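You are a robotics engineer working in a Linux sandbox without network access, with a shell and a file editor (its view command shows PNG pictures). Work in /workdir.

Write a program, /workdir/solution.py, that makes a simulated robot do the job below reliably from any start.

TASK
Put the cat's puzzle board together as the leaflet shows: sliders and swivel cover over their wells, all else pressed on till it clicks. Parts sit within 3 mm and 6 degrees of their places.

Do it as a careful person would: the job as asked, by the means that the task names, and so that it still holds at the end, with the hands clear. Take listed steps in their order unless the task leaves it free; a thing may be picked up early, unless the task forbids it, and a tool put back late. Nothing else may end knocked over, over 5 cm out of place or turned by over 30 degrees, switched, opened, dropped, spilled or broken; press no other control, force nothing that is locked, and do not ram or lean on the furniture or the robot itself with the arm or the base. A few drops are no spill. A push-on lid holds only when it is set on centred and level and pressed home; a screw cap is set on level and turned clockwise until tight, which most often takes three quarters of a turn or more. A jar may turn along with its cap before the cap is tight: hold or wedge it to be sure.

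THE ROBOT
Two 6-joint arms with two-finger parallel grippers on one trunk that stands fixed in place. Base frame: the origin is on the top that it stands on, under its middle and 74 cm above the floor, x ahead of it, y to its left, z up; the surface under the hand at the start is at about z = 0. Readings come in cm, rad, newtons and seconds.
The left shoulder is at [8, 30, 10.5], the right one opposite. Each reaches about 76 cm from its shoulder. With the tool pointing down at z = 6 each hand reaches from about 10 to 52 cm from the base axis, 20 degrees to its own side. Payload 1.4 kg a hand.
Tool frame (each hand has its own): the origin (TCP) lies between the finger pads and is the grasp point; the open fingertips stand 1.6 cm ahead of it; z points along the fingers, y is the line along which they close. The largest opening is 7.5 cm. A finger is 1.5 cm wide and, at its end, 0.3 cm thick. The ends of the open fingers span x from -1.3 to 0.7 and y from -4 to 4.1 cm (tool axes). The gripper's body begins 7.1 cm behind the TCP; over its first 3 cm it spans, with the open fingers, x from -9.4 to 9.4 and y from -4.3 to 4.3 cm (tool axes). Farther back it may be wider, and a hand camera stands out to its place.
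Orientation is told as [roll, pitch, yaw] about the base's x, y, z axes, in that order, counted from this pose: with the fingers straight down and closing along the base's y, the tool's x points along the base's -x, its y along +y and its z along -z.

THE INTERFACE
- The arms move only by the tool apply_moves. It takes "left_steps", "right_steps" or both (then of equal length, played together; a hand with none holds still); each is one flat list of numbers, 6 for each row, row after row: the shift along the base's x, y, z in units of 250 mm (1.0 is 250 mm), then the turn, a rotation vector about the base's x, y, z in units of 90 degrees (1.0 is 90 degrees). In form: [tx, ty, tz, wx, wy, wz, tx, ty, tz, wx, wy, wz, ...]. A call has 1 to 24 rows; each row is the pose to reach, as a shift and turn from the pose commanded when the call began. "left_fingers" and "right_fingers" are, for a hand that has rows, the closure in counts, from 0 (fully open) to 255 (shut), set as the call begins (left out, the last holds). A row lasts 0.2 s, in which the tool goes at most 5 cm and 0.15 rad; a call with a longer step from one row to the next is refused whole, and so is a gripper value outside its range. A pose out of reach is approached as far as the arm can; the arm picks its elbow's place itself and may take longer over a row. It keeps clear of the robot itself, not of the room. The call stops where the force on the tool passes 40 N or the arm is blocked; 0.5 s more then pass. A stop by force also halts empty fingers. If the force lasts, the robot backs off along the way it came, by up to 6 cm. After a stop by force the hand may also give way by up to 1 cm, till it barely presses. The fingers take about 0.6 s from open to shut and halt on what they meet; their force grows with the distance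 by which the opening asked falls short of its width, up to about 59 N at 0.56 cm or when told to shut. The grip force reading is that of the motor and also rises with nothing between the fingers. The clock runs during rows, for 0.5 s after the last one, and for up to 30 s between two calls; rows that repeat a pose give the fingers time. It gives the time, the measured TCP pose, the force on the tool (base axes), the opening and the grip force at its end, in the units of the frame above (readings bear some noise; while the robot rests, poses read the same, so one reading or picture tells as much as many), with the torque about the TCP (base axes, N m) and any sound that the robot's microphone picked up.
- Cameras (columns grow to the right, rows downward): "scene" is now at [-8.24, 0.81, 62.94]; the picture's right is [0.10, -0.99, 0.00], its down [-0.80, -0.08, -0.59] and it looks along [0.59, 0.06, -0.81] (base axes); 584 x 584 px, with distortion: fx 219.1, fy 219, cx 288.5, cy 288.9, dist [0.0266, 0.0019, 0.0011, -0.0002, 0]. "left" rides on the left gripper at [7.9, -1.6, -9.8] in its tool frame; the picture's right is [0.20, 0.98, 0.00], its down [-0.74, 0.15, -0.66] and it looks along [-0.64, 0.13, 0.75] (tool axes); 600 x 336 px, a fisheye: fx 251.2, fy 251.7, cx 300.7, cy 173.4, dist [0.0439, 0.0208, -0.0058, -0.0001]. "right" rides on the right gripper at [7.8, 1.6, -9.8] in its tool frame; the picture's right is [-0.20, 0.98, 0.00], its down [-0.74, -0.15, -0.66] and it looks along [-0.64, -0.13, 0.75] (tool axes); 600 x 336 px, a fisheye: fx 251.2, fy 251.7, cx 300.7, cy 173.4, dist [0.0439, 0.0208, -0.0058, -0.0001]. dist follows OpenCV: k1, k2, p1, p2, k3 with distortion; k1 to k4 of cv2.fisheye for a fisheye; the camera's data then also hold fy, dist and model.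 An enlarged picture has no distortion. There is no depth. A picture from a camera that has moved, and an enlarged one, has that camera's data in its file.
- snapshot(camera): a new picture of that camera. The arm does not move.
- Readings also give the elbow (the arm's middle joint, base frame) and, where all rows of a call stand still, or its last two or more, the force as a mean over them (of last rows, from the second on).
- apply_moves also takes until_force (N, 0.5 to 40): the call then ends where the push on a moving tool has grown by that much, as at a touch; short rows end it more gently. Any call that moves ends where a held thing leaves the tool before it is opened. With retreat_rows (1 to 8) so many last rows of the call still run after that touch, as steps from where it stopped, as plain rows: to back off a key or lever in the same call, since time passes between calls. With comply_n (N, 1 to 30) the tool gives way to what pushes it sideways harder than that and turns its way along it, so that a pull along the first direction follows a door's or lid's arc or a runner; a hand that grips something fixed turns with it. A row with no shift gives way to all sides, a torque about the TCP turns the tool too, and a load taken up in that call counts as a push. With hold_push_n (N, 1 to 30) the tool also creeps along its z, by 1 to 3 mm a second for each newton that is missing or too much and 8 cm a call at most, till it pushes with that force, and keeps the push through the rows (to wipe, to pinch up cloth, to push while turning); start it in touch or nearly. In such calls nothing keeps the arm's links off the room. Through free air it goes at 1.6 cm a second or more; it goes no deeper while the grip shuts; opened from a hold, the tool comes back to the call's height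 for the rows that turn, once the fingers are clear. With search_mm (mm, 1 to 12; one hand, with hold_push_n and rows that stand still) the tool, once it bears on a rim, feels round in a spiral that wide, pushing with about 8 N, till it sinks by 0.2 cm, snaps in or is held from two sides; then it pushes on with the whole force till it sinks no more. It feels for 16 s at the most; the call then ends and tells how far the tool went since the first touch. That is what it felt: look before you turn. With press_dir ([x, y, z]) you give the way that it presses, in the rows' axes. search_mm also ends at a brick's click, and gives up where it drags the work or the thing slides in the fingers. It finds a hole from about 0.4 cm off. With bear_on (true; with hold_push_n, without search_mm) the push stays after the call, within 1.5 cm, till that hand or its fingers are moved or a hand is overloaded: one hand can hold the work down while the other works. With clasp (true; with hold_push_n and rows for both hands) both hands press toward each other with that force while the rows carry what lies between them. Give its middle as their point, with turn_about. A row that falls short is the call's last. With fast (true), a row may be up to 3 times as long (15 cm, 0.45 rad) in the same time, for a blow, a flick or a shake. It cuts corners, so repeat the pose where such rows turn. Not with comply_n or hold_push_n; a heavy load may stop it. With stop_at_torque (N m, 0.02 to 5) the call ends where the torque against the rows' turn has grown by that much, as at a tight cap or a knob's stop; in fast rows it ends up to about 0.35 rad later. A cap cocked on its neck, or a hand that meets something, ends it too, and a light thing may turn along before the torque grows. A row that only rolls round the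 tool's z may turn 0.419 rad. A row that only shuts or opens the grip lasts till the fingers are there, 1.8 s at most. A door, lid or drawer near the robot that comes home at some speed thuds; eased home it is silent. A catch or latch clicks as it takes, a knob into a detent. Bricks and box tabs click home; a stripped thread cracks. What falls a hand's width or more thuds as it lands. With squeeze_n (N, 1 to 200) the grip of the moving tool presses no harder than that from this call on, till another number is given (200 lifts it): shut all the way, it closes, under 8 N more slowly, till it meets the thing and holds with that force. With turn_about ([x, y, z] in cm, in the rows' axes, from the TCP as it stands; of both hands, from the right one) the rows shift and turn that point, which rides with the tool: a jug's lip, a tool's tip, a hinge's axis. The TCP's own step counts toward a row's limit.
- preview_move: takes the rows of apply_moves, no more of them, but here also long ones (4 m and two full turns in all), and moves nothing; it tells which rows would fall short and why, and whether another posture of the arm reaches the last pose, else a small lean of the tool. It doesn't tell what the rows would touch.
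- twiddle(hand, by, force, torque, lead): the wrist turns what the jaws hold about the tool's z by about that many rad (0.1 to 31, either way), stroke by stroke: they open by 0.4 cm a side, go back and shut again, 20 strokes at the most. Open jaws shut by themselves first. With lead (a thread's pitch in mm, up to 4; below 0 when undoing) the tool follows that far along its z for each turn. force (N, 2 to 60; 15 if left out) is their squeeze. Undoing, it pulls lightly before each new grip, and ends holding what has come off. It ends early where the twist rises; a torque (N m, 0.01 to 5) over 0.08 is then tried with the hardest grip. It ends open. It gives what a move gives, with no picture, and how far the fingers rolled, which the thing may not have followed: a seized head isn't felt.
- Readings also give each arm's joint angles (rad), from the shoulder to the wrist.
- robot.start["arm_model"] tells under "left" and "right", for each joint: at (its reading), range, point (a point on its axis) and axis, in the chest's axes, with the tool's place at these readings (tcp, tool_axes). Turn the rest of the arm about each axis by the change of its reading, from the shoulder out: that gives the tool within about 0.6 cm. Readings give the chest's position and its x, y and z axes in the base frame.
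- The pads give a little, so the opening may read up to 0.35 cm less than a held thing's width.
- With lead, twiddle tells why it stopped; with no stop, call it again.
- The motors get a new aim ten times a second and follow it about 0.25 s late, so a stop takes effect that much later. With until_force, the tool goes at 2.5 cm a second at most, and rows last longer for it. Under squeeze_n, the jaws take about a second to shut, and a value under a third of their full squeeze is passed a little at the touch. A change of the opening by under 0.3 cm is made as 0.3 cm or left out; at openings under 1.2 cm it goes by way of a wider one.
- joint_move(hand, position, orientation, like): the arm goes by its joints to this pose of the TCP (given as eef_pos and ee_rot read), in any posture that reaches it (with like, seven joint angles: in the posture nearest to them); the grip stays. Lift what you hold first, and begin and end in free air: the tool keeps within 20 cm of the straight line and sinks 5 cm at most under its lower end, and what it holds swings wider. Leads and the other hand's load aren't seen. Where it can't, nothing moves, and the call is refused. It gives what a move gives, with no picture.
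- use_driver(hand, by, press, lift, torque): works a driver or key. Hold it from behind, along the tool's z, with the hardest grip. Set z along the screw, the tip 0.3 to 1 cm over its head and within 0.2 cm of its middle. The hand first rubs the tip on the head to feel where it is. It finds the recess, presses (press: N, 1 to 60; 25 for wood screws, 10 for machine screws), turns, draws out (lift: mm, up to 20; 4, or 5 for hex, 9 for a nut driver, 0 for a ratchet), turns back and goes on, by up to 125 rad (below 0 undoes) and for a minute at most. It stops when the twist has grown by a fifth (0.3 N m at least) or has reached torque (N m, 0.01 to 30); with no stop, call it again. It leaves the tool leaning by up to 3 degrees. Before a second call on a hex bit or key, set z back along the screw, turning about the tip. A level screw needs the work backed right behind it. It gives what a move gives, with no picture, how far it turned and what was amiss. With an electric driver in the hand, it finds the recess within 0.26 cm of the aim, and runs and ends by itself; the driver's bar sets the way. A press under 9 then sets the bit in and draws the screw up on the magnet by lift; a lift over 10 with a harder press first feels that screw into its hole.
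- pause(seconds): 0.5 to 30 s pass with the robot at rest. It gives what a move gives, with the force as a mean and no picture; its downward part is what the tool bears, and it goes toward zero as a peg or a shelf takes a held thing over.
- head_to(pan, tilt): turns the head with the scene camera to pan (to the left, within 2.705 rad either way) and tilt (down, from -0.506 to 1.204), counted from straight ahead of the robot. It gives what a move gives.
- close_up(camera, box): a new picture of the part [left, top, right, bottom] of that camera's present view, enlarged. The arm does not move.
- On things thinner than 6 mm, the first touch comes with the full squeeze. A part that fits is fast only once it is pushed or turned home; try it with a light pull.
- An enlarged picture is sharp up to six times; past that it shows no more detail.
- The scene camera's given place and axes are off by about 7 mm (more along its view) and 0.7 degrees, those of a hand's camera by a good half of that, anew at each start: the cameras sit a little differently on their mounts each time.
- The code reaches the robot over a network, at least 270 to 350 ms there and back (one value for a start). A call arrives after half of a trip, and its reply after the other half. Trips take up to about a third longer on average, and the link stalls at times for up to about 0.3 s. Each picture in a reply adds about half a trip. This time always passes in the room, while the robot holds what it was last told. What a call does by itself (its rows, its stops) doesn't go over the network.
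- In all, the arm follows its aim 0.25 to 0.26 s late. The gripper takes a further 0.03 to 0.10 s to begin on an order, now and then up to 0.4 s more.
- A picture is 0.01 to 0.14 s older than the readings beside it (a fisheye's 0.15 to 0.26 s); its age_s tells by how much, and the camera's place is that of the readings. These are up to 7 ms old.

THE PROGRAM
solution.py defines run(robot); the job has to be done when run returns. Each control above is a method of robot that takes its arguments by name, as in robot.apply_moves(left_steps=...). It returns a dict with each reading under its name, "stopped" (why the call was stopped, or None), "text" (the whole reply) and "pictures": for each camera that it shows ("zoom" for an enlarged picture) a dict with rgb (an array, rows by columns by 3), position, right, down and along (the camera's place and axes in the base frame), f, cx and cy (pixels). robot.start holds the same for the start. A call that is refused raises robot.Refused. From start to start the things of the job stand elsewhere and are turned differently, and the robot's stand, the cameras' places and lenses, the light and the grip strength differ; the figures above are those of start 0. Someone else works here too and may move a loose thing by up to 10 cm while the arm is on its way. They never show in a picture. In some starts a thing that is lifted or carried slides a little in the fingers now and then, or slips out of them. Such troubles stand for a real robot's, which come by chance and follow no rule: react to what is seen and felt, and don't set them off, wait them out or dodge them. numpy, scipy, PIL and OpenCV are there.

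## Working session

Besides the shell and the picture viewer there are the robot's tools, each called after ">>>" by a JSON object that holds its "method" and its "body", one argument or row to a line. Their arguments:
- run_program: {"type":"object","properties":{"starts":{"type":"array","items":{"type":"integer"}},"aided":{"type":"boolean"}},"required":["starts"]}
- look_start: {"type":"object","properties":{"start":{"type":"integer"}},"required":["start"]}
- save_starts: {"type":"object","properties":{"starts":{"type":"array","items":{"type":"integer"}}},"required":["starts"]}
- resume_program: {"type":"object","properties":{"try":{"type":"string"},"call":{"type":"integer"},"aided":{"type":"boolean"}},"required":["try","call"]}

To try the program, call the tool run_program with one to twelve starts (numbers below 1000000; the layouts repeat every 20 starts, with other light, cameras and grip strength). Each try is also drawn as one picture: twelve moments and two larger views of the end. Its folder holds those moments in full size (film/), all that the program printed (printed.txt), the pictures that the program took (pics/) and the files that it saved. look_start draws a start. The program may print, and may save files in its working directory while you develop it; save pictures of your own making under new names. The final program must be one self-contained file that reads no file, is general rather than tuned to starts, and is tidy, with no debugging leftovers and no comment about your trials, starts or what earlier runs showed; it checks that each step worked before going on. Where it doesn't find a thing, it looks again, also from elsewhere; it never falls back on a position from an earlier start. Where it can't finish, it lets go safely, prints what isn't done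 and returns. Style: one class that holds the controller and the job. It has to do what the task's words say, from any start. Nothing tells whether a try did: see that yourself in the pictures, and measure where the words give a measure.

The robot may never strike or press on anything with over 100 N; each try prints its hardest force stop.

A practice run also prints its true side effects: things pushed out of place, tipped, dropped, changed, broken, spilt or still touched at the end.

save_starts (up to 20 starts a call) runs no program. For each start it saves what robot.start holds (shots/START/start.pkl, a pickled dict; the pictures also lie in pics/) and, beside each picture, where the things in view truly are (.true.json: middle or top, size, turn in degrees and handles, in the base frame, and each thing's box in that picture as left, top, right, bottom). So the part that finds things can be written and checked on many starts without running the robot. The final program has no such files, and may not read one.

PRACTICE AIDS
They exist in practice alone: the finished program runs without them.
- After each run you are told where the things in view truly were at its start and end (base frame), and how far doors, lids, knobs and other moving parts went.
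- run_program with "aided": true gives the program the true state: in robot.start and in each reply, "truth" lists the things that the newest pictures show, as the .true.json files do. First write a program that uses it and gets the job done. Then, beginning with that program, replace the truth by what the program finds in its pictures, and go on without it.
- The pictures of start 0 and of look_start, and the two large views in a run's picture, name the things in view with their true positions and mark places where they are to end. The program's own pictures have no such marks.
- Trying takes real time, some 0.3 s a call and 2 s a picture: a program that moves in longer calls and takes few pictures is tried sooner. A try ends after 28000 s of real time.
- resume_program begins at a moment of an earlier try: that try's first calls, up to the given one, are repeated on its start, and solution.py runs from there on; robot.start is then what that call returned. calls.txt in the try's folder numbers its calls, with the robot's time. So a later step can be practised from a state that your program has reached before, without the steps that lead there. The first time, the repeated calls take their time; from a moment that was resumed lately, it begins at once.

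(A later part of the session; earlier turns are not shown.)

```bash
cd /workdir; sed -n 420,830p src/f_job.py
```

```text
        best = cost.argmin(-1)
        tools = np.take_along_axis(tools, best[..., None, None, None], 2)[:, :, 0]
        return Record(T=T, cost=cost.min(-1), tools=tools, slant=SLANTS[slant[best]])

    def free_spots(self, kind, near, loose):
        """A few level places with room all round, where a part may be set down."""
        spots = grid((18, 50), (self.boards[1][1, 3] - 8, self.boards[0][1, 3] + 8), 0, 2.0).reshape(-1, 3)
        rim = spots[:, None] + np.vstack([circle(r, n=12) for r in np.array([0.5, 1]) * (kind.shape.radius + 0.8)])
        tops = np.zeros(rim.shape[:2])
        for shape, T in self.ground():
            tops[distance(shape, apply(inv(T), rim + 0.4 * Z), 1) < 0] = T[2, 3]
        spots[:, 2] = tops[:, 0]
        solids = loose + [(LEAFLET, self.leaflet), (BASE, self.base)] + self.seated()
        room = gap(spots + 1.5 * Z, solids, 12, table=False) - kind.shape.radius
        room = np.where((np.ptp(tops, axis=1) == 0) & (spots[:, 2] < BASE_TOP), room, -1)
        merit, chosen = np.minimum(room, 6) - 0.05 * np.linalg.norm(spots - near, axis=1), []
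        for k in np.argsort(-merit):
            if room[k] > 1.5 and len(chosen) < 14 and all(np.linalg.norm(spots[k] - c) > 7 for c in chosen):
                chosen.append(spots[k])
        return chosen

    def stopovers(self, kind, spot):
        """Poses in which a part may be set down at a spot: upright, or lying with its top toward an arm."""
        turns = about(Z, np.arange(0, 360 / kind.order, 30) * DEG) if kind.order else [np.eye(3)]
        if not kind.order:
            foot = min((arm.build.foot for arm in self.arms), key=lambda p: np.linalg.norm(p - spot))
            lying = kind.rests[1]
            toward = np.arctan2(*(foot - spot)[1::-1]) - np.arctan2(lying[1, 2], lying[0, 2])
            turns = [*turns, *about(Z, toward + np.array([0, 1, -1])) @ lying]
        return [pose(R, spot - R @ kind.shape.middle * [1, 1, 0] - Z * (kind.shape.points @ R[2]).min()) for R in turns]

    def plan(self, part, seat):
        """The first move of the easiest way to seat a part: its effort, arm, tool pose, slant and stopover."""
        kind, loose = part.kind, self.solids(other for other in self.loose if other is not part)
        drop = (settle(kind, part.T, -Z, self.ground()) - part.T)[:3, 3]
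        sag = shift(drop * (abs(drop[2]) < 0.45))
        log("sag", drop[2].round(2), part.at, versus(self, part))  #D
        here, there = self.holds(kind, sag @ part.T, loose, len(SLANTS)), self.holds(kind, seat, loose)
        first = here.cost + [[0.5 * arm.parked] for arm in self.arms]
        for tool in self.fumbles:
            if np.linalg.norm(tool[:3, 3] - part.at) < 3.5:
                first += 3 * (np.abs(here.tools[..., :3, 1] @ tool[:3, 1]) > 0.9)
                first += 1.5 * (here.tools[..., :3, 2] @ tool[:3, 2] > 0.98)
        last = np.where(-there.tools[..., 2, 2] < np.cos(42 * DEG), np.inf, 2 * there.cost)
        total, stops = (first + last)[None], [None]
        if total.min() > 3.5:
            ways = [self.holds(kind, T, loose) for spot in self.free_spots(kind, part.at, loose)
                    for T in self.stopovers(kind, spot)]
            if ways:
                costs = np.array([way.cost for way in ways])
                onward = 2.5 + (costs + last).min((1, 2))
                between = 2.5 + (costs[:, None] + costs).min((2, 3))
                for _ in range(2):
                    onward = np.minimum(onward, (between + onward).min(1))
                total = np.vstack([total, first + costs + onward[:, None, None]])
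                stops += [way.T for way in ways]
        stop, hand, hold = np.unravel_index(total.argmin(), total.shape)
        log("plan", kind.name, "direct %.1f best %.1f" % (total[0].min(), total.min()), hand, "pick %.1f (%.1f %.1f)" % (here.cost[hand, hold], first.min(), last.min()), "lean %.0f" % (angle(here.tools[hand, hold, :3, 2], -Z) / DEG), None if not stop else (stops[stop][:3, 3].round(0), round(stops[stop][2, 2], 1)))  #D
        return Record(effort=total.min(), arm=self.arms[hand], tool=inv(sag) @ here.tools[hand, hold],
                      slant=here.slant[hand, hold], stopover=stops[stop])

    # ---- handling

    def pick(self, part, move):
        """Takes a part as planned, after a last look at it from just above."""
        arm, tool, kind, opening = move.arm, move.tool, part.kind, part.kind.opening
        self.travel(arm, self.joints(arm, shift(HOVER * Z) @ tool), opening)
        view = self.hand_view(arm, part.at, kind.shape.radius + 1.5)
        self.loose = [other for other in self.loose if other is not part]
        others = self.in_front(arm) + [(*s, 0.15) for s in self.seated() + self.solids(self.loose)]
        found = self.locate(arm, view, kind.shape, part.T, part.cov + spread([0.15, 0.15, 0.08], 1), others, least=0.5)
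        self.misses.append((kind, part.at))
        if not found.ok:
            raise RuntimeError(f"the {kind.name} isn't where it was")
        tool = shift((apply(found.T, [kind.point]) - apply(part.T, [kind.point]))[0]) @ tool
        self.fumbles.append(tool)
        for height, pace in ((1.5, 0.5), (0, 0.4)):
            reply = self.line(arm, shift(height * Z) @ tool, pace, until_force=22)
            log("at grasp", tw(tool, self.tool(arm)), reply["stopped"], reply[arm.hand + "_force"])  #D
            if (self.tool(arm) - tool)[2, 3] > height + 0.6:
                keep(self.hand_view(arm), [(kind.shape, found.T)], [], ("held up", self.tool(arm), self.boards))  #D
                raise RuntimeError(f"the fingers are held up above the {kind.name}")
        self.grip(arm, 0)
        log("gripped", kind.name, arm.opening)  #D
        if abs(arm.opening + 0.1 - kind.width) > 0.4:
            self.grip(arm, max(opening, arm.opening + 0.5))
            raise RuntimeError(f"the fingers didn't close on the {kind.name}")
        self.misses.pop()
        self.fumbles.pop()
        arm.held = Record(kind=kind, T=move.slant @ inv(self.tool(arm)) @ found.T, width=arm.opening, match=0.0)
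        self.rise(arm, HOVER)
        self.check_hold(arm)

    def check_hold(self, arm, hiding=()):
        """Measures how the part sits in the fingers; tells whether it was seen.

        The part is taken to sit much as before, unless the picture bears out another pose clearly better.
        """
        held, shape = arm.held, arm.held.kind.shape
        view = self.hand_view(arm, middle_of(shape, self.tool(arm) @ held.T), shape.radius + 1.2)
        tool, others = self.tool(arm), self.in_front(arm)[:2] + list(hiding)
        best = Record(match=0.0)
        if held.match:
            best = fit(view, shape, tool @ held.T, spread(0.05, 0.7), others, reach=0.15, count=260)
            best.T = inv(tool) @ best.T
            keep(view, [(shape, tool @ best.T)], others, ("hold", tool @ held.T, best))  #D
            log("hold", "m%.2f" % best.match, tw(held.T, best.T))  #D
        for shifts, turns in (([0.25, 0.12, 0.25], [3, 4, 4]), ([0.7, 0.15, 0.7], [5, 15, 8])):
            if best.match < max(held.match - 0.1, 0.6):
                tool = self.tool(arm)
                found = self.locate(arm, view, shape, tool @ held.T, recast(tool[:3, :3], spread(shifts, turns)),
                                    others, True)
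                if found.match > best.match + 0.08:
                    best = Record(match=found.match, T=inv(self.tool(arm)) @ found.T)
        if best.match > 0.5:
            held.T, held.match = best.T, best.match
        return best.match > 0.5

    def carrying(self, arm, T, height=3.0):
        """The effort of lowering the held part, from a height, to each pose that is as good as T."""
        kind, loose = arm.held.kind, self.solids(self.loose)
        return self.effort(arm, T @ kind.turns @ inv(arm.held.T), kind.width + 0.7, loose, height, 0.05)[0]

    def carry(self, arm, T, height):
        """Carries the held part to above a pose, and gives that pose as it is best turned."""
        cost = self.carrying(arm, T, height)
        if cost.min() == np.inf:
            raise RuntimeError(f"the {arm.held.kind.name} can't be set down as it is held")
        T = T @ arm.held.kind.turns[cost.argmin()]
        self.travel(arm, self.joints(arm, shift(height * Z) @ T @ inv(arm.held.T)))
        return T

    def release(self, arm):
        arm.held = None
        self.grip(arm, arm.opening + 1.2)
        self.rise(arm, HOVER)

    def set_down(self, arm, T):
        """Sets the held part down at a stopover."""
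        kind = arm.held.kind
        T = self.carry(arm, T, 3.0)
        self.check_hold(arm)
        T = nearest_twin(kind, T, self.tool(arm) @ arm.held.T)
        self.line(arm, shift(Z) @ T @ inv(arm.held.T), 0.5, until_force=25)
        reply = self.line(arm, shift(-0.3 * Z) @ T @ inv(arm.held.T), 0.25, True, until_force=15)
        log("set down", tw(T, self.tool(arm) @ arm.held.T), reply["stopped"], reply[arm.hand + "_force"])  #D
        self.release(arm)
        self.loose.append(Record(kind=kind, T=T, at=middle_of(kind.shape, T), cov=spread(0.3, 3), sights=[],
                                 score=1.5, share=1.0, lead=0.0))

    def seat_seen(self, arm, step):
        """Measures the held part and its seat, and gives the seat's pose, turned like the part."""
        base = self.base_seen(arm, self.hand_view(arm))
        before = self.eye(arm)
        if not self.check_hold(arm, [(BASE, shift(-0.1 * Z) @ base, 0)]):
            raise RuntimeError(f"the {step.kind.name} isn't seen in the fingers")
        part = self.tool(arm) @ arm.held.T
        seat = nearest_twin(step.kind, self.eye(arm) @ inv(before) @ base @ step.seat, part)
        if apart(step.kind, seat, part) > 12 * DEG:
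            raise RuntimeError(f"the {step.kind.name} has turned in the fingers")
        log("off", tw(seat, part), "in base", middle_of(step.kind.shape, inv(base) @ part).round(2))  #D
        return seat

    def insert(self, arm, step):
        """Lowers the held part into its seat, lifting and aiming anew while it hangs on an edge."""
        kind, held = step.kind, arm.held
        self.carry(arm, self.base @ step.seat, kind.entry + 2.5)
        self.clicked = False
        for dither in np.vstack([np.zeros((2, 3)), circle(0.11, n=4)]):
            for height in (kind.entry + 1.1, kind.entry + 0.35):
                goal = shift(height * Z + dither) @ self.seat_seen(arm, step) @ inv(held.T)
                self.line(arm, goal, 0.5, until_force=25)
                if (self.tool(arm) - goal)[2, 3] > 0.8:
                    raise RuntimeError(f"something is in the way of the {kind.name}")
            seat = self.seat_seen(arm, step)
            reply = self.line(arm, shift(dither - 0.1 * Z) @ seat @ inv(held.T), 0.3, True, until_force=18)
            log("lowered", tw(seat, self.tool(arm) @ held.T), reply[arm.hand + "_force"])  #D
            seat = self.seat_seen(arm, step)
            if self.clicked or self.engaged(step, step.seat @ inv(seat) @ self.tool(arm) @ held.T):
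                if step.clicks and not self.clicked and angle(self.tool(arm)[:3, 2], -Z) < 25 * DEG:
                    reply = self.send(arm, np.zeros((6, 6)), hold_push_n=20, press_dir=[0, 0, -1])
                    log("pushed", tw(seat, self.tool(arm) @ held.T), reply[arm.hand + "_force"])  #D
                    self.line(arm, shift(0.8 * Z) @ self.tool(arm), 0.4)
                return self.release(arm)
            self.line(arm, shift((kind.entry + 1.8) * Z) @ seat @ inv(held.T))
        raise RuntimeError(f"the {kind.name} doesn't go into its seat")

    def way_point(self, step, point):
        """The nearest point of a part's way from its seat to its end; in the base's frame."""
        ends = step.seat[:3, 3], step.end[:3, 3]
        return np.clip(point, np.minimum(*ends) - 0.6 * X * (step.kind is SLIDER), np.maximum(*ends))

    def engaged(self, step, T):
        """Whether a part, at a pose in the base's frame, is down in its seat or on its way to its end."""
        off = T[:3, 3] - self.way_point(step, T[:3, 3])
        return np.linalg.norm(off[:2]) < 0.3 and off[2] < min(0.45 * step.kind.entry, 0.5) and angle(T[:3, 2], Z) < 4.5 * DEG

    def measure(self, arm, kind, place):
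        """Where a part sits that should be at a place on the base; both in the base's frame."""
        base = self.base_seen(arm, self.hand_view(arm), [(kind.shape, self.base @ place)])
        view = self.hand_view(arm, middle_of(kind.shape, base @ place), kind.shape.radius + 1.5)
        others = self.in_front(arm) + [(shape, base @ inv(self.base) @ T, 0.15) for shape, T in self.seated()]
        others.append((BASE, shift(-0.1 * Z) @ base, 0))
        found = fit(view, kind.shape, base @ place, spread([0.25, 0.25, 0.05], [0.5, 0.5, 4]), others, count=260)
        askew = fit(view, kind.shape, base @ place, spread(0.35, 5), others, count=260)
        log("   askew m%.2f" % askew.match, tw(place, inv(base) @ askew.T), "level m%.2f" % found.match)  #D
        if askew.match > found.match + 0.12:
            found = askew
        keep(view, [(kind.shape, found.T)], others, ("measure", base @ place, found, base))  #D
        log("measure", kind.name, "m%.2f" % found.match, tw(place, inv(base) @ found.T))  #D
        if found.match < 0.5:
            raise RuntimeError(f"the {kind.name} isn't seen on its seat")
        return inv(base) @ found.T

    def approach(self, tools, opening, handicap, height=3.0):
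        """Brings a hand over the easiest of several ways (columns) through tool poses in the base's frame."""
        loose = self.solids(self.loose)
        cost = handicap + np.array([self.effort(arm, self.base @ tools, opening, loose, height)[0].sum(0) + arm.parked
                                    for arm in self.arms])
        log("approach", cost.min(1))  #D
        if cost.min() == np.inf:
            raise RuntimeError("a seated part is out of reach")
        hand, way = np.unravel_index(cost.argmin(), cost.shape)
        arm = self.arms[hand]
        self.calibrate(arm)
        self.travel(arm, self.joints(arm, shift(height * Z) @ self.base @ tools[0, way]), opening)
        return arm, way

    def slide(self, kind, T, end):
        """Pushes a part by its knob, between loosely closed fingers; gives where it then sits."""
        twist = twist_to(T, nearest_twin(kind, end, T))
        knobs = apply(moved(T, np.outer(np.linspace(0, 1, 21), twist)), [kind.point])[:, 0]
        knobs[:, 2] = kind.point[2]
        length, gape = np.linalg.norm(knobs[-1] - knobs[0]), kind.width + 0.5
        along = (knobs[-1] - knobs[0]) / length
        spins = np.arctan2(along[1], along[0]) + np.outer([1, -1], np.arange(60, 121, 15) * DEG).ravel()
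        R = (about(Z, spins)[:, None] @ DOWN @ about(Y, np.arange(-40, 41, 10) * DEG)).reshape(-1, 3, 3)
        tools, square = pose(R, knobs[:, None] - R @ PAD), np.abs(R[:, :, 1] @ along)
        arm, k = self.approach(tools[[0, -1]], gape + 1, 8 * (1 - square))
        base = self.base_seen(arm, self.hand_view(arm), [(kind.shape, self.base @ T)])
        self.line(arm, base @ tools[0, k])
        self.grip(arm, gape)
        slack = shift(along * (arm.opening - kind.width) / 2 / square[k])
        for stage in (2, 5, 12, 20) if length > 2 else (20,):
            goal = base @ slack @ tools[stage, k]
            reply = self.line(arm, goal, 0.5, until_force=12)
            log("slid", tw(goal, self.tool(arm)), reply[arm.hand + "_force"])  #D
            if np.linalg.norm(twist_to(goal, self.tool(arm))[:2]) > 0.45:
                self.line(arm, shift(0.6 * (self.tool(arm) - goal)[:3, 3]) @ self.tool(arm))
                self.release(arm)
                raise RuntimeError(f"the {kind.name} is jammed")
        self.release(arm)
        return self.measure(arm, kind, nearest_twin(kind, end, T))

    def press(self, step, attempt):
        """Presses a part from above with the fingertips, harder and harder till it clicks."""
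        kind, crown = step.kind, step.kind.crown
        R = (about(Z, np.arange(0, 360, 20) * DEG)[:, None] @ DOWN @ about(Y, crown.leans)).reshape(-1, 3, 3)
        tips = [0.05, 0, 1.6] - crown.flat * np.outer(np.clip(5 * R[:, 2, 0], -0.6, 0.6), X)
        tools = step.seat @ pose(R, (crown.height + 0.1) * Z - np.einsum("nij,nj->ni", R, tips))
        heading = (0, 2, -2)[attempt % 3] * R[:, 0, 1] * R[:, 1, 1]
        arm, k = self.approach(tools[None], crown.opening, 3 * R[:, 2, 0] ** 2 + heading, 2.5 + crown.sunk)
        for above in (1.2, 0.3):
            goal = self.base_seen(arm, self.hand_view(arm), [(kind.shape, self.base @ step.seat)]) @ tools[k]
            self.line(arm, shift(above * Z) @ goal, 0.5, True)
        for depth in ((1.0, 0.5, 0.5, 0.5, 0.5, 0.5), (1.5, 2.0), (1.0, 3.0))[min(attempt, 2)]:
            reply = self.send(arm, np.outer([0.25, 0.5, 0.75, 1, 1], [0, 0, -depth, 0, 0, 0]))
            log("press", tw(goal, self.tool(arm)), reply[arm.hand + "_force"], arm.opening)  #D
            if self.clicked or reply["stopped"] or (goal - self.tool(arm))[2, 3] > 1.0 + crown.sunk / 2:
                break
        self.send(arm, np.outer(np.linspace(0.1, 1, 10), [0, 0, 4.5 + crown.sunk, 0, 0, 0]), 0)
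        return arm

    # ---- the job

    def advance(self, step):
        """Makes one move toward a step's end."""
        kind, seat = step.kind, self.base @ step.seat
        if not self.of_kind(kind, Z):
            self.search(kind)
        part = max(self.of_kind(kind, Z), key=lambda p: p.score + p.T[2, 2] - 0.6 * self.missed(kind, p.at)
                   - 0.02 * np.linalg.norm(p.at - seat[:3, 3]) + 3 * (distance(BASE, apply(inv(self.base), [p.at]))[0] < 3))
        part = self.inspect(kind, part.at)
        if part is None:
            return
        T, at = inv(self.base) @ part.T, apply(inv(self.base), [part.at])[0]
        place = pose(swing(T[:3, 2], Z) @ T[:3, :3] if kind is COVER else np.eye(3), self.way_point(step, at))
        if np.linalg.norm(middle_of(kind.shape, place) - at) < 1.3:
            with suppress(RuntimeError):
                T = self.measure(self.visit(part.at), kind, place)
        if self.engaged(step, T):
            self.loose = [other for other in self.loose if other is not part]
            self.clicked = False
            return self.finish(step, T)
        move = self.plan(part, seat)
        if move.effort == np.inf:
            self.misses.append((kind, part.at))
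            raise RuntimeError(f"there is no way to take the {kind.name}")
        arm = move.arm
        self.calibrate(arm)
        self.pick(part, move)
        if move.stopover is not None:
            return self.set_down(arm, move.stopover)
        self.insert(arm, step)
        if step.clicks and self.clicked: self.measure(arm, kind, step.seat)  #D
        self.finish(step, step.seat if self.clicked and step.clicks else self.measure(arm, kind, step.seat))

    def astray(self, step, T):
        """How far a part's grip point, at a pose in the base's frame, is to the side of where it should end."""
        return np.linalg.norm((apply(T, [step.kind.point]) - apply(step.end, [step.kind.point]))[0, :2])

    def finish(self, step, T):
        """Takes a part that is in its seat to its end: presses it home, or slides it over its well."""
        kind = step.kind
        for attempt in range(5):
            if not self.engaged(step, T):
                raise RuntimeError(f"the {kind.name} isn't down in its seat")
            home = self.clicked or attempt > 2 and (T - step.end)[2, 3] < 0.1
            if home if step.clicks else self.astray(step, T) < 0.16:
                log("DONE", kind.name)  #D
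                step.done, self.clicked = True, False
                return
            if step.clicks:
                arm = self.press(step, attempt)
                T = T if self.clicked else self.measure(arm, kind, step.seat)
            else:
                T = self.slide(kind, T, step.end)
        raise RuntimeError(f"the {kind.name} doesn't get to its end")

    def review(self):
        """Looks at the whole board from the head's camera, and closely at each part that seems out of place."""
        view, hidden = self.find_base()
        seated, base = self.seated(), self.base
        for k, step in enumerate(self.steps):
            others = hidden + [(BASE, shift(-0.1 * Z) @ base, 0)] + [(*s, 0.15) for s in seated[:k] + seated[k + 1:]]
            found = fit(view, *seated[k], spread([0.3, 0.3, 0.05], [1, 1, 3]), others)
            keep(view, [(step.kind.shape, found.T)], others, ("review", found))  #D
            log("review", step.kind.name, "m%.2f sh%.2f" % (found.match, found.share), tw(seated[k][1], found.T))  #D
            if found.match < 0.6 or self.astray(step, inv(base) @ found.T) > 0.2:
                arm = self.visit(middle_of(*seated[k]))
                step.done, self.clicked = False, True
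                self.finish(step, self.measure(arm, step.kind, step.end))

    def recover(self):
        """Frees the hands after a setback: they rise, and what they hold is set down at a free spot."""
        for arm in self.arms:
            if not arm.parked:
                self.rise(arm, HOVER)
            if arm.held:
                kind, tool = arm.held.kind, self.tool(arm)
                spots = self.free_spots(kind, tool[:3, 3], self.solids(self.loose))
                stops = [T for spot in spots for T in self.stopovers(kind, spot)]
                costs = [self.carrying(arm, T).min() + 0.02 * np.linalg.norm((T - tool)[:3, 3]) + (T[2, 2] < 0.9)
                         for T in stops]
                if min(costs, default=np.inf) < np.inf:
                    self.set_down(arm, stops[np.argmin(costs)])
                    continue
                spot = min(spots, key=lambda spot: np.linalg.norm(spot - tool[:3, 3]), default=tool[:3, 3])
                self.line(arm, shift((spot - tool[:3, 3]) * [1, 1, 0]) @ tool, 2.0)
                self.line(arm, shift(-tool[2, 3] * Z) @ self.tool(arm), 0.5, until_force=15)
                self.release(arm)

    def run(self):
        """Works through the steps till all are done and reviewed, or till one has had too many tries."""
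        upset, reviewed = True, False
        while not reviewed:
            step = next((step for step in self.steps if not step.done), self.steps[-1])
            step.tries += 1
            if step.tries > TRIES:
                break
            try:
                if upset:
                    self.recover()
                    self.survey()
                if step.done:
                    self.review()
                    reviewed = True
                else:
                    self.advance(step)
                upset = False
            except (RuntimeError, self.robot.Refused) as setback:
                log("SETBACK", setback); print("setback", setback)  #D
                upset = True
                DEV.setbacks += 1  #D
                if DEV.setbacks > DEV.most: break  #D
        self.withdraw()

    def withdraw(self):
        """Lets go, takes the hands clear and tells what is left undone."""
        for _ in range(3):
            try:
                self.recover()
                for arm in self.arms:
                    self.park(arm)
                break
            except (RuntimeError, self.robot.Refused) as setback:
                print("while withdrawing:", setback)
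        undone = [step.kind.name for step in self.steps if not step.done]
        print("not done: " + ", ".join(undone) if undone else "the puzzle board is together")


def run(robot):
    robot = dev(robot)  #D
    try:  #D
        job = PuzzleJob(robot); job.steps = [job.steps[k] for k in DEV.steps]; job.run()  #D
    except Exception:  #D
        import traceback; log(traceback.format_exc()); print(traceback.format_exc()[-600:])  #D
    return  #D
    PuzzleJob(robot).run()
```

```bash
cd /workdir; cat src/b_shapes.py src/z_dev.py; cat lg ed.py build.sh
```

```text
# ---------------------------------------------------------------- the things

BOARD_TOP, BASE_TOP, TRACK, BAY = 0.8, 1.8, -6.8, -0.85
WELLS, PIN, FRAME = ((-12.8, TRACK), (-6.8, TRACK), (9.2, -7.2)), (13.8, -7.2), (11.7, 5.2)
POT_STUDS = [(u, 7.2) for u in (-12.5, -5.5, 1.5)]
PEG_STUDS = [(u, 0.4) for u in (-9.0, -2.0, 5.0)]


def base_shape():
    """The base, about the middle of its top face: x runs to the robot's right, y away from it."""
    corner = np.sign(circle(1, n=24) + np.roll(circle(1, n=24), -1, 0)) * [14.5, 9, 0]
    slab = np.vstack([np.vstack([corner + circle(2.5 - d, z, n=24), corner + np.roll(circle(2.5 - d, z, n=24), -1, 0)])
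                      for d, z in ((0.17, 0), (0.05, -0.05), (0, -0.17), (0, -BASE_TOP))])
    track = [box(-15.97, 1.87, 2.27, 2.64, 0, 0.55), box(-15.97, -3.19, 1.76, 2.64, 0.55, 0.8)]
    track += [b * [1, -1, 1] for b in track] + [box(x, x + 0.37, -2.64, 2.64, 0, 0.55) for x in (-15.97, 1.5)]
    frame = [box(2.88, 3.16, -4.11, 4.11, 0, 0.55), box(-3.16, 3.16, 3.83, 4.11, 0, 0.55)]
    frame += [b * [-1, -1, 1] for b in frame]
    walls = [b + [0, TRACK, 0] for b in track] + [b + [*FRAME, 0] for b in frame]
    studs = [lathe([(r, 0), (r, h - 0.12), (r - 0.12, h)], at, 20)
             for r, h, places in ((0.79, 1.05, POT_STUDS), (0.48, 1.16, PEG_STUDS), (0.38, 2.2, [PIN])) for at in places]
    loops = [(b[4:], LIGHT) for b in walls] + [(circle(2.47, 0, at, 48), RING) for at in POT_STUDS]
    return solid([slab] + walls + studs, loops + [(circle(1.58, 0, at), HOLE) for at in WELLS], "white", DARK, -0.4)


def knob(z, at=(0, 0)):
    return lathe([(0.8, z), (0.8, 2.74), (0.54, 3.0)], at)


def slider_shape():
    plate = box(-2.2, 2.2, -2.2, 2.2, 0, 0.31)
    return solid([plate, knob(0.31)], [(plate[4:], LIGHT), (circle(0.8, 2.74), LIGHT)], "green", DARK)


def cover_shape():
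    top, at = np.vstack([circle(2.28, 0.45, (-4.6, 0), 48), circle(1.05, 0.45)]), (-4.6, 0)
    return solid([np.vstack([top, top * [1, 1, 0]]), knob(0.45, at), lathe([(1.05, 0.45), (1.05, 1.16)])],
                 [(circle(0.43, 1.16), HOLE), (circle(1.05, 1.16), LIGHT), (circle(0.8, 2.74, at), LIGHT)],
                 "yellow", DARK)


def block_shape():
    return solid([rounded(box(-2.2, 2.2, -2.2, 2.2, 0, 2.2), 0.15)], [(oblong(-2.15, 2.15, -2.15, 2.15, 2.15), CREASE)], "red")


def tunnel_shape():
    arch = [np.vstack([[r, 0], circle(r)[:17, :2] + [0, 2.6], [-r, 0]]) for r in (2.8, 2.45)]
    staves = [np.vstack([arch[0][a:b + 1], arch[1][[a, b]]]) for a, b in zip((0, 1, 5, 9, 13, 17), (1, 5, 9, 13, 17, 18))]
    return solid([np.vstack([np.insert(s, 1, y, 1) for y in (-3.75, 3.75)]) for s in staves], [], "blue")


def pot_shape(colour, height):
    return solid([lathe([(2.12, 0), (2.2, 0.08), (2.4, height)], n=48)],
                 [(circle(2.4, height, n=48), LIGHT), (circle(2.15, height, n=48), HOLE), (circle(0.9), HOLE)], colour)


def peg_shape():
    dome = [(0.825 * np.cos(a), 4.35 + 0.85 * np.sin(a)) for a in np.array([0, 22, 44, 65, 84]) * DEG]
    return solid([lathe([(1.055, 0)] + dome)], [(circle(0.56), HOLE)], "purple")


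def cap_shape():
    return solid([lathe([(1.04, 0), (1.04, 1.65), (0.8, 2.0)])],
                 [(circle(0.43), HOLE), (circle(1.04), FACE), (circle(0.8, 2.0), FACE)], "black")


def finger_shape(opening, whole=True):
    """Both fingers in the tool's frame, whole or as far back as their outline is simple."""
    cuts = [oblong(-0.55, 0.65, 0, 0.27, 1.6), oblong(-2.6, 0.62, 0.04, 0.7, -0.85),
            oblong(-6.1, 0.69, 0.32, 2.09, -4.5), oblong(-7.5, 0.7, 0.35, 2.9, -7.1)][:3 + whole]
    return solid([(np.vstack(pair) + [0, opening / 2, 0]) * [1, side, 1]
                  for side in (-1, 1) for pair in zip(cuts, cuts[1:])], [], "dark")


BASE = base_shape()
BOARD = solid([box(-12, 12, -10, 10, -BOARD_TOP, 0)], [], "wood")
FRINGE = solid([box(-12.45, 12.45, -10.45, 10.45, -BOARD_TOP, -0.4)])
LEAFLET = solid([np.vstack([oblong(0, 19.3, -21, 21, 0), oblong(9.6, 9.7, -21, 21, 26.5)])], [], "white")
WELL = solid([lathe([(1.7, -0.1), (1.7, 0)], n=16)])
POST = solid([lathe([(5, 0), (5, 14)], n=12), lathe([(3, 14), (3, 60)], n=12)])
PALM = solid([box(-9.4, 0.7, -4.3, 4.3, -10.1, -7.1), lathe([(3.6, -10.1), (3.6, -20)], (-4.35, 0), 12)])
PAD = np.array([0, 0, 0.7])
# A part gripped askew by one of these turns comes square to the fingers as they close.
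SLANTS = shift(PAD) @ pose(turn(np.array([0 * X, 12 * X, -12 * X, 18 * Z, -18 * Z]) * DEG)) @ shift(-PAD)
LEANS = np.array([0, 10, 20, 28, 35, 41, 47, 60, 75, 90, 110, 130]) * DEG


def kind_of(name, shape, order, point, width, rests, entry, crown=None, spins=(0,), lower=(0,), ends=()):
    """A kind of part.

    order: in how many ways it fits, turned about its z (0: in any).
    point, width: where it is gripped, and how wide it is there.
    rests: what may point down, other than its underside, when it lies on a level top.
    entry: how far above its seat it first meets the base.
    crown: how it is pressed home; see pressed.
    spins, lower: the headings of the fingers, and how far under that point they may take it, for different holds.
    ends: the turns about x that give holds by its two ends.
    Its grasps are tool poses in its own frame, by hold (rows) and by like-looking turn (columns).
    """
    R = (about(Z, np.multiply(spins, DEG))[:, None] @ DOWN @ about(Y, np.union1d(LEANS, -LEANS))).reshape(-1, 3, 3)
    holds = np.vstack([pose(R, point - by * Z - R @ PAD) for by in lower])
    holds = holds[distance(shape, apply(holds, skin(finger_shape(width + 0.8), 0.7)), 0.5).min(1) > 0]
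    R = about(X, np.multiply(ends, DEG)) @ DOWN
    holds = np.vstack([holds, pose(R, shape.middle - R @ PAD)])
    turns = pose(about(Z, np.linspace(0, 2 * np.pi, order or 24, endpoint=False)))
    return Record(name=name, shape=shape, order=order, point=np.array(point, float), width=width, entry=entry,
                  opening=width + min(0.6 + width / 4, 1.5), crown=crown, skin=skin(shape, 0.7),
                  rests=[swing(np.array(down, float), -Z) for down in [-Z, *rests]],
                  turns=turns, grasps=turns @ holds[:, None])


def pressed(height, flat=True, opening=0.0, sunk=0.0, leans=range(-36, 37, 4)):
    """Where the fingertips press a part: their height, whether it is flat there, and how far under its top that is."""
    return Record(height=height, flat=flat, opening=opening, sunk=sunk, leans=np.multiply(leans, DEG))


def wedged(height):
    """A pot is pressed from inside, on its floor or its rim, leaning so that the fingers' edges form an even wedge."""
    return pressed(max(height - 2.6, 1.4), False, 1.5, 2.6, [-21])


UP = (0.001, 0, 1)
SLIDER = kind_of("slider", slider_shape(), 4, (0, 0, 1.9), 1.6, [(0.87, 0, 0.5)], 0.8, spins=range(0, 90, 15))
BLOCK = kind_of("stop block", block_shape(), 4, (0, 0, 1.7), 4.4, [X], 0.8, pressed(2.2))
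COVER = kind_of("swivel cover", cover_shape(), 1, (-4.6, 0, 2.0), 1.6, [(0.3, 0.75, 0.6), (0.3, -0.75, 0.6)], 2.2,
                spins=range(0, 360, 15))
CAP = kind_of("pin cap", cap_shape(), 0, (0, 0, 1.2), 2.08, [X, UP], 1.0, pressed(2.0), ends=(90, -90))
TUNNEL = kind_of("tunnel", tunnel_shape(), 2, (0, 0, 2.3), 5.6, [X, Y, UP], 0.55, pressed(5.4), [90])
POTS = [kind_of(f"{colour} pot", pot_shape(colour, height), 0, (0, 0, height - 1.3), 4.65, [X, UP], 1.05, wedged(height))
        for colour, height in (("teal", 6.0), ("yellow", 4.7), ("orange", 3.4))]
PEG = kind_of("peg", peg_shape(), 0, (0, 0, 2.9), 1.85, [(1, 0, 0.06)], 1.16, pressed(5.2, False), lower=(0, 1))


def leaflet_steps():
    """The leaflet's steps: the part, where it is put in and where it ends, in the base's frame."""
    def step(kind, at, z=0.0, end=None):
        return Record(kind=kind, seat=shift([*at, z]), end=shift([*(end or at), z]), clicks=bool(kind.crown),
                      done=False, tries=0)

    return ([step(SLIDER, (BAY, TRACK), end=well) for well in WELLS[:2]]
            + [step(BLOCK, (BAY, TRACK)), step(COVER, PIN), step(CAP, PIN, 1.2), step(TUNNEL, FRAME)]
            + [step(pot, stud) for pot, stud in zip(POTS, POT_STUDS)] + [step(PEG, stud) for stud in PEG_STUDS])


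import pickle, time, os
np.set_printoptions(precision=2, suppress=True, linewidth=170)
DEV = Record(t=0, n=0, truth={}, pic=None, k=0, last=None, setbacks=0, most=4, steps=[6, 7, 8, 9, 10, 11])
def log(*a):
    with open("log.txt", "a") as f: print("[%d|%.0f]" % (DEV.n, DEV.t), *a, file=f)
def tw(A, B):
    t = twist_to(A, B); return "%s mm %s deg" % ((t[:3] * 10).round(1), (t[3:] / DEG).round(1))
def said(r):
    return " | ".join(l for l in r["text"].split("\n") if not l.startswith(("left", "right", "chest", "head", "t:", "stops so far")))[:400]
NAMES = {'slider': 'green slider', 'stop block': 'red stop block', 'swivel cover': 'yellow swivel cover', 'pin cap': 'black pin cap', 'tunnel': 'blue tunnel', 'peg': 'purple peg', **{c + ' pot': c + ' treat pot' for c in ('teal', 'yellow', 'orange')}}
def versus(job, p):
    T = [t for t in DEV.last or [] if t["name"] == NAMES[p.kind.name]]
    if not T or "cat puzzle base" not in DEV.truth: return ""
    m = middle_of(p.kind.shape, p.T); m[:2] += np.array(DEV.truth["cat puzzle base"]["centre"][:2]) - job.base[:2, 3]
    t = min(T, key=lambda t: np.linalg.norm(m - t["centre"]))
    return "err %s true tilt %d" % ((m - t["centre"]).round(1), t["tilt"])
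KNOWN = {id(s): n for n, s in [("BASE", BASE), ("PALM", PALM), ("LEAFLET", LEAFLET)] + [(k.name, k.shape) for k in [SLIDER, BLOCK, COVER, CAP, TUNNEL, PEG] + POTS]}
def slim(o):
    return [(KNOWN.get(id(s)) or [s.points[p] for p in s.pieces], T, m) for s, T, m in o]
def keep(view, items, others, more):
    DEV.k += 1
    meta = {k: v for k, v in vars(view).items() if k not in ("image", "grain")}
    if more[0] == "scan": more = (*more[:2], [T for _, T in more[2]])
    with open("views.pkl", "ab") as f:
        pickle.dump(dict(n=DEV.n, pic=view.pic, view=meta, mean=view.image.mean((0, 1)), items=[(s.colour, s.radius, T) for s, T in items], others=slim(others), more=more), f)
def dev(robot):
    class W:
        start = robot.start; Refused = robot.Refused
        def __getattr__(self, name):
            def call(**kw):
                r = getattr(robot, name)(**kw); DEV.n += 1; DEV.t = r.get("t", DEV.t)
                for cam in r.get("pictures") or {}: DEV.pic = "%03d_%s" % (DEV.n, cam)
                if r.get("truth"):
                    DEV.last = r["truth"]; DEV.truth.update({t["name"]: t for t in r["truth"]})
                if name != "close_up" and name != "snapshot" and said(r).strip(): log("   said:", said(r))
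                with open("calls.pkl", "ab") as f:
                    pickle.dump((name, kw, {k: v for k, v in r.items() if k != "pictures"}), f)
                return r
            return call
    return W()
#!/bin/bash
# ./lg run from to  -> log lines of calls from..to, without routine lines
awk -v a=${2:-0} -v b=${3:-9999} '/^\[/{split(substr($1,2),p,"|");n=p[1]+0} n>=a&&n<=b' runs/$1/log.txt | sed 's/np.float64//g; s/; the commanded pose now lies[^[]*//; s/the force on the tool changed by as much as was asked/touch/; s/  */ /g; s/\[ /[/g' | grep -v 'said: stops so far[^|]*$\| travel \|\] scan $' | cut -c1-${W:-170}
def sub(f,a,b,n=1):
    f='/workdir/src/'+[x for x in __import__('os').listdir('/workdir/src') if x.startswith(f+'_')][0]
    s=open(f).read();assert s.count(a)>=1,(f,a);assert n==0 or s.count(a)==1,('many',a);open(f,'w').write(s.replace(a,b))
def between(f,a,b,new):
    f='/workdir/src/'+[x for x in __import__('os').listdir('/workdir/src') if x.startswith(f+'_')][0]
    s=open(f).read();i=s.index(a);j=s.index(b,i) if b else len(s);open(f,'w').write(s[:i]+new+s[j:])
#!/bin/bash
# ./build.sh        -> development solution.py;   ./build.sh final -> final one
cd /workdir
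if [ "$1" = final ]; then cat src/[a-f]_*.py | grep -v '#D$' | python3 -c "import sys,re;print(re.sub(r'\n{4,}','\n\n\n',sys.stdin.read()),end='')" > solution.py
else cat src/[a-f]_*.py src/z_dev.py > solution.py; fi
python3 -m py_compile solution.py && wc -l solution.py
```

```bash
cd /workdir; ls runs | tail -12; for s in 0 3 16 19; do echo == $s; grep -n "plan peg\|lowered\|pushed\|press \|SETBACK\|DONE\|heard\|measure peg" runs/015_start$s/log.txt | sed 's/np.float64//g; s/  */ /g; s/\[ /[/g' | awk '/plan peg/{f=1} f' | cut -c1-150 | head -36; done
```

```text
013_start0
013_start3
013_start6
013_start9
014_start0
014_start16
014_start19
014_start3
015_start0
015_start16
015_start19
015_start3
== 0
163:[129|255] plan peg direct inf best 9.3 0 pick 0.6 (0.6 0.0) lean 5 (array([28., 35., 2.]), (-0.1))
182:[146|294] plan peg direct 8.1 best 5.5 0 pick 1.9 (0.6 0.0) lean 47 (array([26., 37., 1.]), (1.0))
201:[165|339] plan peg direct 0.0 best 0.0 0 pick 0.0 (0.0 0.0) lean 0 None
219:[182|366] lowered [-0.1 0.8 4.9] mm [0.1 -0.2 0.1] deg [-0.6, 0.6, 2.6]
223:[185|369] said: heard: snap
224:[185|369] pushed [-0.1 0.2 0.2] mm [0.1 -0.3 -0. ] deg [2.4, -0.1, 18.8]
227:[190|374] measure peg m0.92 [-0.2 0.4 -0.1] mm [0.3 0.3 0.6] deg
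228:[190|374] DONE peg
237:[195|388] plan peg direct inf best 5.3 0 pick 1.7 (0.5 0.0) lean 47 (array([26., 37., 1.]), (1.0))
255:[213|429] plan peg direct 0.0 best 0.0 0 pick 0.0 (0.0 0.0) lean 0 None
273:[231|458] lowered [-0. -1. 5.4] mm [-0.1 -0.4 0. ] deg [-0.5, 0.3, 2.0]
288:[243|470] lowered [0.8 1.6 5.2] mm [-0.2 -0.1 0.2] deg [-2.0, 0.2, 2.2]
302:[255|481] lowered [-0.2 -0.4 4.8] mm [0.1 0.1 -0.1] deg [0.7, -0.2, 16.6]
316:[267|492] lowered [-0.3 0.5 4.9] mm [-0.3 -0.1 0.1] deg [2.2, -1.7, 15.6]
330:[279|504] lowered [0.2 0.6 5.3] mm [0.3 -0.7 0. ] deg [-2.0, 1.7, 1.0]
344:[291|515] lowered [0.2 -0.9 5.6] mm [-0.1 -0.3 -0.1] deg [-1.5, 1.4, 1.0]
349:[294|518] SETBACK the peg doesn't go into its seat
367:[312|556] plan peg direct 0.0 best 0.0 0 pick 0.0 (0.0 0.0) lean 0 None
384:[329|581] lowered [-0.1 0.5 4.6] mm [-0.1 -0.2 0.1] deg [1.1, -1.1, 14.7]
398:[341|592] lowered [0.6 1.6 5.8] mm [-0.1 -0.2 0.1] deg [-0.4, 0.4, 3.0]
411:[353|604] lowered [0.4 -0.3 5.2] mm [-0.2 -0.3 0.1] deg [1.8, -2.1, 14.6]
426:[365|615] lowered [0.2 0.9 5.6] mm [-0.2 -0.4 0. ] deg [-1.3, 0.5, 2.7]
440:[377|627] lowered [-0.2 0.9 5.5] mm [0.1 -0.5 -0.1] deg [-1.2, 0.3, 2.6]
454:[389|638] lowered [-0.2 0.4 5.9] mm [0.4 -0.4 -0.2] deg [0.5, 0.6, 2.3]
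458:[392|640] SETBACK the peg doesn't go into its seat
476:[410|679] plan peg direct 0.0 best 0.0 0 pick 0.0 (0.0 0.0) lean 0 None
494:[427|705] lowered [-0.1 0.6 5.4] mm [-0. -0.1 0. ] deg [-5.5, 3.7, 1.1]
508:[439|716] lowered [1. 1.1 5.2] mm [-0.4 -0.5 0. ] deg [-1.9, 0.9, 1.2]
521:[451|727] lowered [0.3 0.6 4.8] mm [-0.1 0.2 0. ] deg [1.7, -0.4, 15.5]
537:[463|739] lowered [0.2 0.7 5.6] mm [-0.1 -0.5 0.1] deg [0.0, -0.4, 3.1]
551:[475|750] lowered [0.2 0.7 6.1] mm [-0. -0.4 0. ] deg [-4.3, 3.6, 0.8]
565:[487|762] lowered [-0.3 0.2 5.8] mm [0.2 -0.6 -0.2] deg [0.0, 0.4, 2.0]
569:[490|764] SETBACK the peg doesn't go into its seat
587:[508|803] plan peg direct 0.0 best 0.0 0 pick 0.0 (0.0 0.0) lean 0 None
605:[525|829] lowered [0.5 0.5 5.7] mm [0. -0.2 -0. ] deg [1.6, -1.5, 2.9]
619:[537|840] lowered [0.3 0.4 5.8] mm [-0.2 -0.4 -0.1] deg [-3.2, 3.0, 0.7]
== 3
177:[144|300] plan peg direct inf best 9.5 0 pick 0.7 (0.7 0.1) lean 16 (array([19., -5., 1.]), (-0.1))
195:[165|358] plan peg direct 4.9 best 4.9 1 pick 3.0 (0.1 0.1) lean 65 None
201:[171|372] SETBACK the fingers didn't close on the peg
216:[182|399] plan peg direct inf best 5.8 0 pick 2.0 (0.6 0.1) lean 48 (array([22., 21., 0.]), (1.0))
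233:[201|445] plan peg direct 0.2 best 0.2 0 pick 0.1 (0.0 0.1) lean 10 None
250:[219|478] lowered [-0.1 0.2 5.2] mm [-0.1 -0.3 0.1] deg [4.0, -3.2, 11.5]
264:[231|490] lowered [-1.2 1.1 4.7] mm [-0.2 -0.2 -0.2] deg [-2.6, 2.5, 10.3]
277:[243|502] lowered [-0.2 0.4 4.9] mm [-0.1 -0. 0.1] deg [1.1, -2.0, 12.6]
291:[255|514] lowered [-1.3 1.4 4.9] mm [-0. -0.1 -0. ] deg [0.1, 0.2, 11.4]
304:[267|526] lowered [-0.3 2.3 4.4] mm [-0.2 -0.4 0.1] deg [0.4, -1.7, 13.4]
317:[279|538] lowered [-0.6 -0. 5. ] mm [-0.1 -0.2 0.1] deg [-0.2, -0.6, 12.6]
322:[282|541] SETBACK the peg doesn't go into its seat
340:[298|575] plan peg direct 0.1 best 0.1 0 pick 0.0 (0.0 0.1) lean 10 None
357:[315|601] lowered [-0.2 0.5 5.1] mm [0.2 -0. -0.1] deg [4.0, -1.6, 10.9]
371:[327|613] lowered [-1.1 1. 4.5] mm [-0. -0.1 0. ] deg [0.1, -0.4, 14.2]
384:[339|625] lowered [-0.5 1.2 4.8] mm [-0.3 -0.2 0. ] deg [-0.4, 0.0, 12.2]
398:[351|637] lowered [-1.1 1.8 4.7] mm [-0.3 -0.2 0. ] deg [1.2, -2.1, 11.6]
411:[363|649] lowered [-1.2 1.3 4.5] mm [-0.2 -0.7 0.2] deg [0.1, -0.4, 13.8]
424:[375|661] lowered [-1.1 -0.1 4.4] mm [0.2 0.2 -0. ] deg [2.6, -0.5, 12.4]
429:[378|664] SETBACK the peg doesn't go into its seat
448:[395|701] plan peg direct 0.1 best 0.1 0 pick 0.0 (0.0 0.1) lean 10 None
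465:[412|727] lowered [-1. 1.1 4.7] mm [0.1 0. -0.3] deg [2.2, -1.8, 13.7]
478:[424|739] lowered [-1.4 0.6 4.4] mm [-0.2 -0.2 -0.1] deg [2.9, -3.2, 11.4]
491:[436|751] lowered [-1. 1.2 4.8] mm [0.1 0.2 0. ] deg [2.1, -2.0, 12.7]
504:[448|763] lowered [-1.1 1.5 4.7] mm [-0.1 -0.1 0.1] deg [1.5, -2.6, 12.1]
517:[460|774] lowered [-1.1 1.4 5.1] mm [0. -0.5 -0. ] deg [0.8, 0.3, 10.0]
530:[472|786] lowered [-1.1 1.2 5.2] mm [0. -0.1 -0. ] deg [0.0, -1.4, 10.4]
534:[475|789] SETBACK the peg doesn't go into its seat
552:[491|823] plan peg direct 0.1 best 0.1 0 pick 0.0 (0.0 0.1) lean 10 None
569:[508|849] lowered [-1.5 0.9 4.6] mm [-0.2 -0.4 -0. ] deg [3.0, -1.1, 13.4]
582:[520|861] lowered [-0.9 1.6 5. ] mm [0.1 -0.1 0. ] deg [1.9, -2.3, 11.5]
595:[532|873] lowered [-1. 1.2 4.6] mm [-0.1 -0. 0.1] deg [2.2, -1.1, 13.4]
608:[544|884] lowered [-1.3 0.9 5.2] mm [-0.3 -0.2 -0.1] deg [2.7, -2.6, 11.7]
621:[556|896] lowered [-1.1 1.2 4.7] mm [0.2 -0.6 -0.1] deg [3.7, -1.6, 10.5]
634:[568|908] lowered [-1.1 0.8 4.7] mm [-0.1 -0.2 -0. ] deg [3.1, -2.5, 12.2]
639:[571|911] SETBACK the peg doesn't go into its seat
== 16
205:[175|384] plan peg direct inf best 9.4 0 pick 0.5 (0.5 0.0) lean 6 (array([24., 26., 1.]), (-0.1))
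224:[197|443] plan peg direct inf best 5.5 0 pick 1.8 (0.6 0.0) lean 45 (array([18., 31., 0.]), (1.0))
244:[217|492] plan peg direct 0.0 best 0.0 0 pick 0.0 (0.0 0.0) lean 0 None
261:[236|528] lowered [0.5 0.7 5.4] mm [0. -0.1 0.1] deg [0.0, 0.7, 10.2]
274:[248|538] lowered [0.4 0.5 5.8] mm [-0.1 -0.2 0.1] deg [1.1, -2.1, 9.9]
287:[260|549] lowered [0.1 0.2 4.9] mm [-0.5 -0.3 -0. ] deg [4.6, -3.6, 13.3]
300:[272|560] lowered [-0.3 0.5 4.9] mm [-0.5 -0.6 0. ] deg [4.6, -3.7, 12.5]
313:[284|571] lowered [-0. 0.2 5.2] mm [-0.1 -0.5 -0.1] deg [1.8, -1.3, 11.0]
326:[296|582] lowered [0.5 0.9 4.9] mm [0.1 -0.4 0.1] deg [-1.3, 0.4, 11.8]
330:[299|584] SETBACK the peg doesn't go into its seat
349:[316|620] plan peg direct 0.0 best 0.0 0 pick 0.0 (0.0 0.0) lean 0 None
366:[333|646] lowered [-1.3 -0.6 5.1] mm [-0.4 -0.3 -0.2] deg [4.3, -3.0, 14.2]
379:[345|657] lowered [0. 0.8 5.4] mm [-0.2 -0.6 0. ] deg [4.4, -4.1, 12.3]
392:[357|668] lowered [0.1 0.4 5.4] mm [-0.2 0.2 0.1] deg [4.3, -2.9, 13.4]
405:[369|679] lowered [0.3 1.1 4.9] mm [-0.4 -0.3 0.1] deg [4.7, -3.0, 13.3]
418:[381|690] lowered [-0.7 -0. 5.6] mm [-0.3 -0.9 -0.1] deg [3.5, -2.1, 10.8]
431:[393|701] lowered [0. 0.6 5.1] mm [0.1 -0. -0. ] deg [4.5, -3.5, 11.7]
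435:[396|703] SETBACK the peg doesn't go into its seat
454:[412|736] plan peg direct 0.0 best 0.0 0 pick 0.0 (0.0 0.0) lean 0 None
471:[429|763] lowered [-0.2 0.3 5.3] mm [-0. 0.1 0. ] deg [3.8, -3.6, 12.2]
484:[441|774] lowered [-0.8 -0.7 5.7] mm [0. -0.1 -0.2] deg [3.3, -2.0, 10.5]
497:[453|784] lowered [0.4 1. 4.9] mm [-0.1 -0.2 0.1] deg [4.1, -2.3, 11.9]
510:[465|795] lowered [0.3 0.8 5.3] mm [-0.6 -0.2 0.1] deg [4.3, -4.9, 11.5]
523:[477|806] lowered [-0.2 0.6 4.6] mm [-0.2 -0.2 -0.1] deg [4.8, -3.9, 13.0]
536:[489|817] lowered [-0.1 0.2 5. ] mm [0.1 -0.3 -0.1] deg [4.9, -4.4, 13.0]
540:[492|820] SETBACK the peg doesn't go into its seat
559:[508|853] plan peg direct 0.0 best 0.0 0 pick 0.0 (0.0 0.0) lean 0 None
576:[525|879] lowered [0.1 0.7 5.7] mm [-0.4 -0.4 -0. ] deg [3.8, -3.8, 12.8]
589:[537|890] lowered [-0.1 0.5 5.6] mm [-0.1 -0.4 -0.1] deg [4.2, -3.4, 11.9]
602:[549|901] lowered [-0.1 -0.1 5.5] mm [-0.2 -0. 0.1] deg [3.2, -2.0, 10.9]
615:[561|912] lowered [0.3 0.8 5.4] mm [-0.3 -0.4 0. ] deg [3.2, -3.1, 12.6]
628:[573|923] lowered [-0.4 0. 5.6] mm [-0.1 -0.7 -0.2] deg [1.0, -0.8, 10.7]
641:[585|934] lowered [0.2 0.5 5.5] mm [0.4 0.1 -0. ] deg [1.8, -1.3, 11.1]
645:[588|936] SETBACK the peg doesn't go into its seat
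== 19
158:[125|246] plan peg direct inf best 9.4 0 pick 0.6 (0.6 0.0) lean 4 (array([24., 36., 1.]), (-0.1))
176:[143|291] plan peg direct inf best 5.9 0 pick 2.2 (0.6 0.0) lean 49 (array([30., 37., 1.]), (1.0))
193:[161|330] plan peg direct 0.0 best 0.0 0 pick 0.0 (0.0 0.0) lean 1 None
210:[179|359] lowered [0.9 0.1 2.4] mm [-0.2 -0.6 -0.2] deg [-1.1, 0.3, 5.3]
224:[191|370] lowered [0.2 0.2 3.4] mm [-0.2 -0.1 0.1] deg [2.9, -2.0, 10.1]
228:[194|374] said: heard: snap
229:[194|374] pushed [0.5 0.4 -0.9] mm [-0.4 -0.9 0. ] deg [0.0, -1.8, 15.6]
232:[199|379] measure peg m0.89 [-0.5 0.6 -0.2] mm [0.6 -0.2 -1. ] deg
233:[199|379] DONE peg
241:[203|391] plan peg direct inf best 9.4 0 pick 1.1 (1.0 0.0) lean 15 (array([37., 29., 2.]), (-0.1))
259:[220|430] plan peg direct 7.8 best 5.3 0 pick 1.6 (0.5 0.0) lean 45 (array([22., 37., 0.]), (1.0))
277:[238|471] plan peg direct 0.0 best 0.0 0 pick 0.0 (0.0 0.0) lean 1 None
294:[256|500] lowered [0.3 0.7 4.6] mm [-0.2 -0.1 -0. ] deg [2.6, -2.9, 12.2]
309:[268|512] lowered [-0.2 0.2 3.9] mm [-0. 0.1 -0.1] deg [3.8, -3.3, 14.5]
324:[280|524] lowered [-0.4 -0.2 4. ] mm [-0.2 -0.2 -0. ] deg [3.5, -3.5, 13.7]
339:[292|536] lowered [0.3 1.2 4.6] mm [-0.3 0.2 0.2] deg [1.8, -3.0, 12.6]
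352:[304|547] lowered [-0.1 0.7 4.5] mm [0.1 -0.5 -0.1] deg [3.1, -3.7, 11.4]
367:[316|559] lowered [0.1 -0.3 3.8] mm [-0.1 -0. 0. ] deg [2.9, -3.3, 11.7]
372:[319|562] SETBACK the peg doesn't go into its seat
392:[336|601] plan peg direct 0.0 best 0.0 0 pick 0.0 (0.0 0.0) lean 0 None
409:[354|629] lowered [0.2 0.3 4.1] mm [-0.2 -0.3 -0.2] deg [-1.9, 2.3, 9.7]
422:[366|641] lowered [0.2 0.5 4.4] mm [-0.3 -0.2 -0. ] deg [4.5, -3.5, 11.3]
436:[378|653] lowered [0.4 -0.2 4.2] mm [-0.3 -0.2 -0. ] deg [3.9, -3.7, 12.7]
451:[390|665] lowered [0.4 1.3 4.5] mm [-0.3 -0. -0. ] deg [1.9, -3.2, 14.6]
464:[402|676] lowered [0.1 1.2 4.3] mm [-0. -0.4 0.3] deg [2.8, -3.4, 11.7]
479:[414|688] lowered [-0.1 0.2 4.6] mm [-0.2 -0.2 -0.1] deg [1.1, -2.8, 12.8]
484:[417|691] SETBACK the peg doesn't go into its seat
504:[434|730] plan peg direct 0.0 best 0.0 0 pick 0.0 (0.0 0.0) lean 0 None
521:[452|758] lowered [-0.9 -0.4 4. ] mm [0.3 0.2 -0.2] deg [4.0, -2.1, 13.4]
534:[464|770] lowered [0.2 0.3 4.7] mm [-0.1 -0.3 -0. ] deg [1.6, -2.6, 10.7]
549:[476|782] lowered [-0.2 0.4 4.1] mm [-0.1 -0. -0.1] deg [-0.1, 0.0, 12.7]
564:[488|794] lowered [-0.8 1.3 4.2] mm [-0.3 -0.1 0. ] deg [3.5, -4.9, 13.0]
579:[500|806] lowered [0. 0.1 3.9] mm [-0.2 -0.4 -0.1] deg [5.0, -4.0, 14.1]
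594:[512|818] lowered [0.1 -0.7 4.1] mm [-0. -0.4 0.1] deg [5.2, -5.0, 13.6]
600:[515|821] SETBACK the peg doesn't go into its seat
620:[532|859] plan peg direct 0.0 best 0.0 0 pick 0.0 (0.0 0.0) lean 0 None
```

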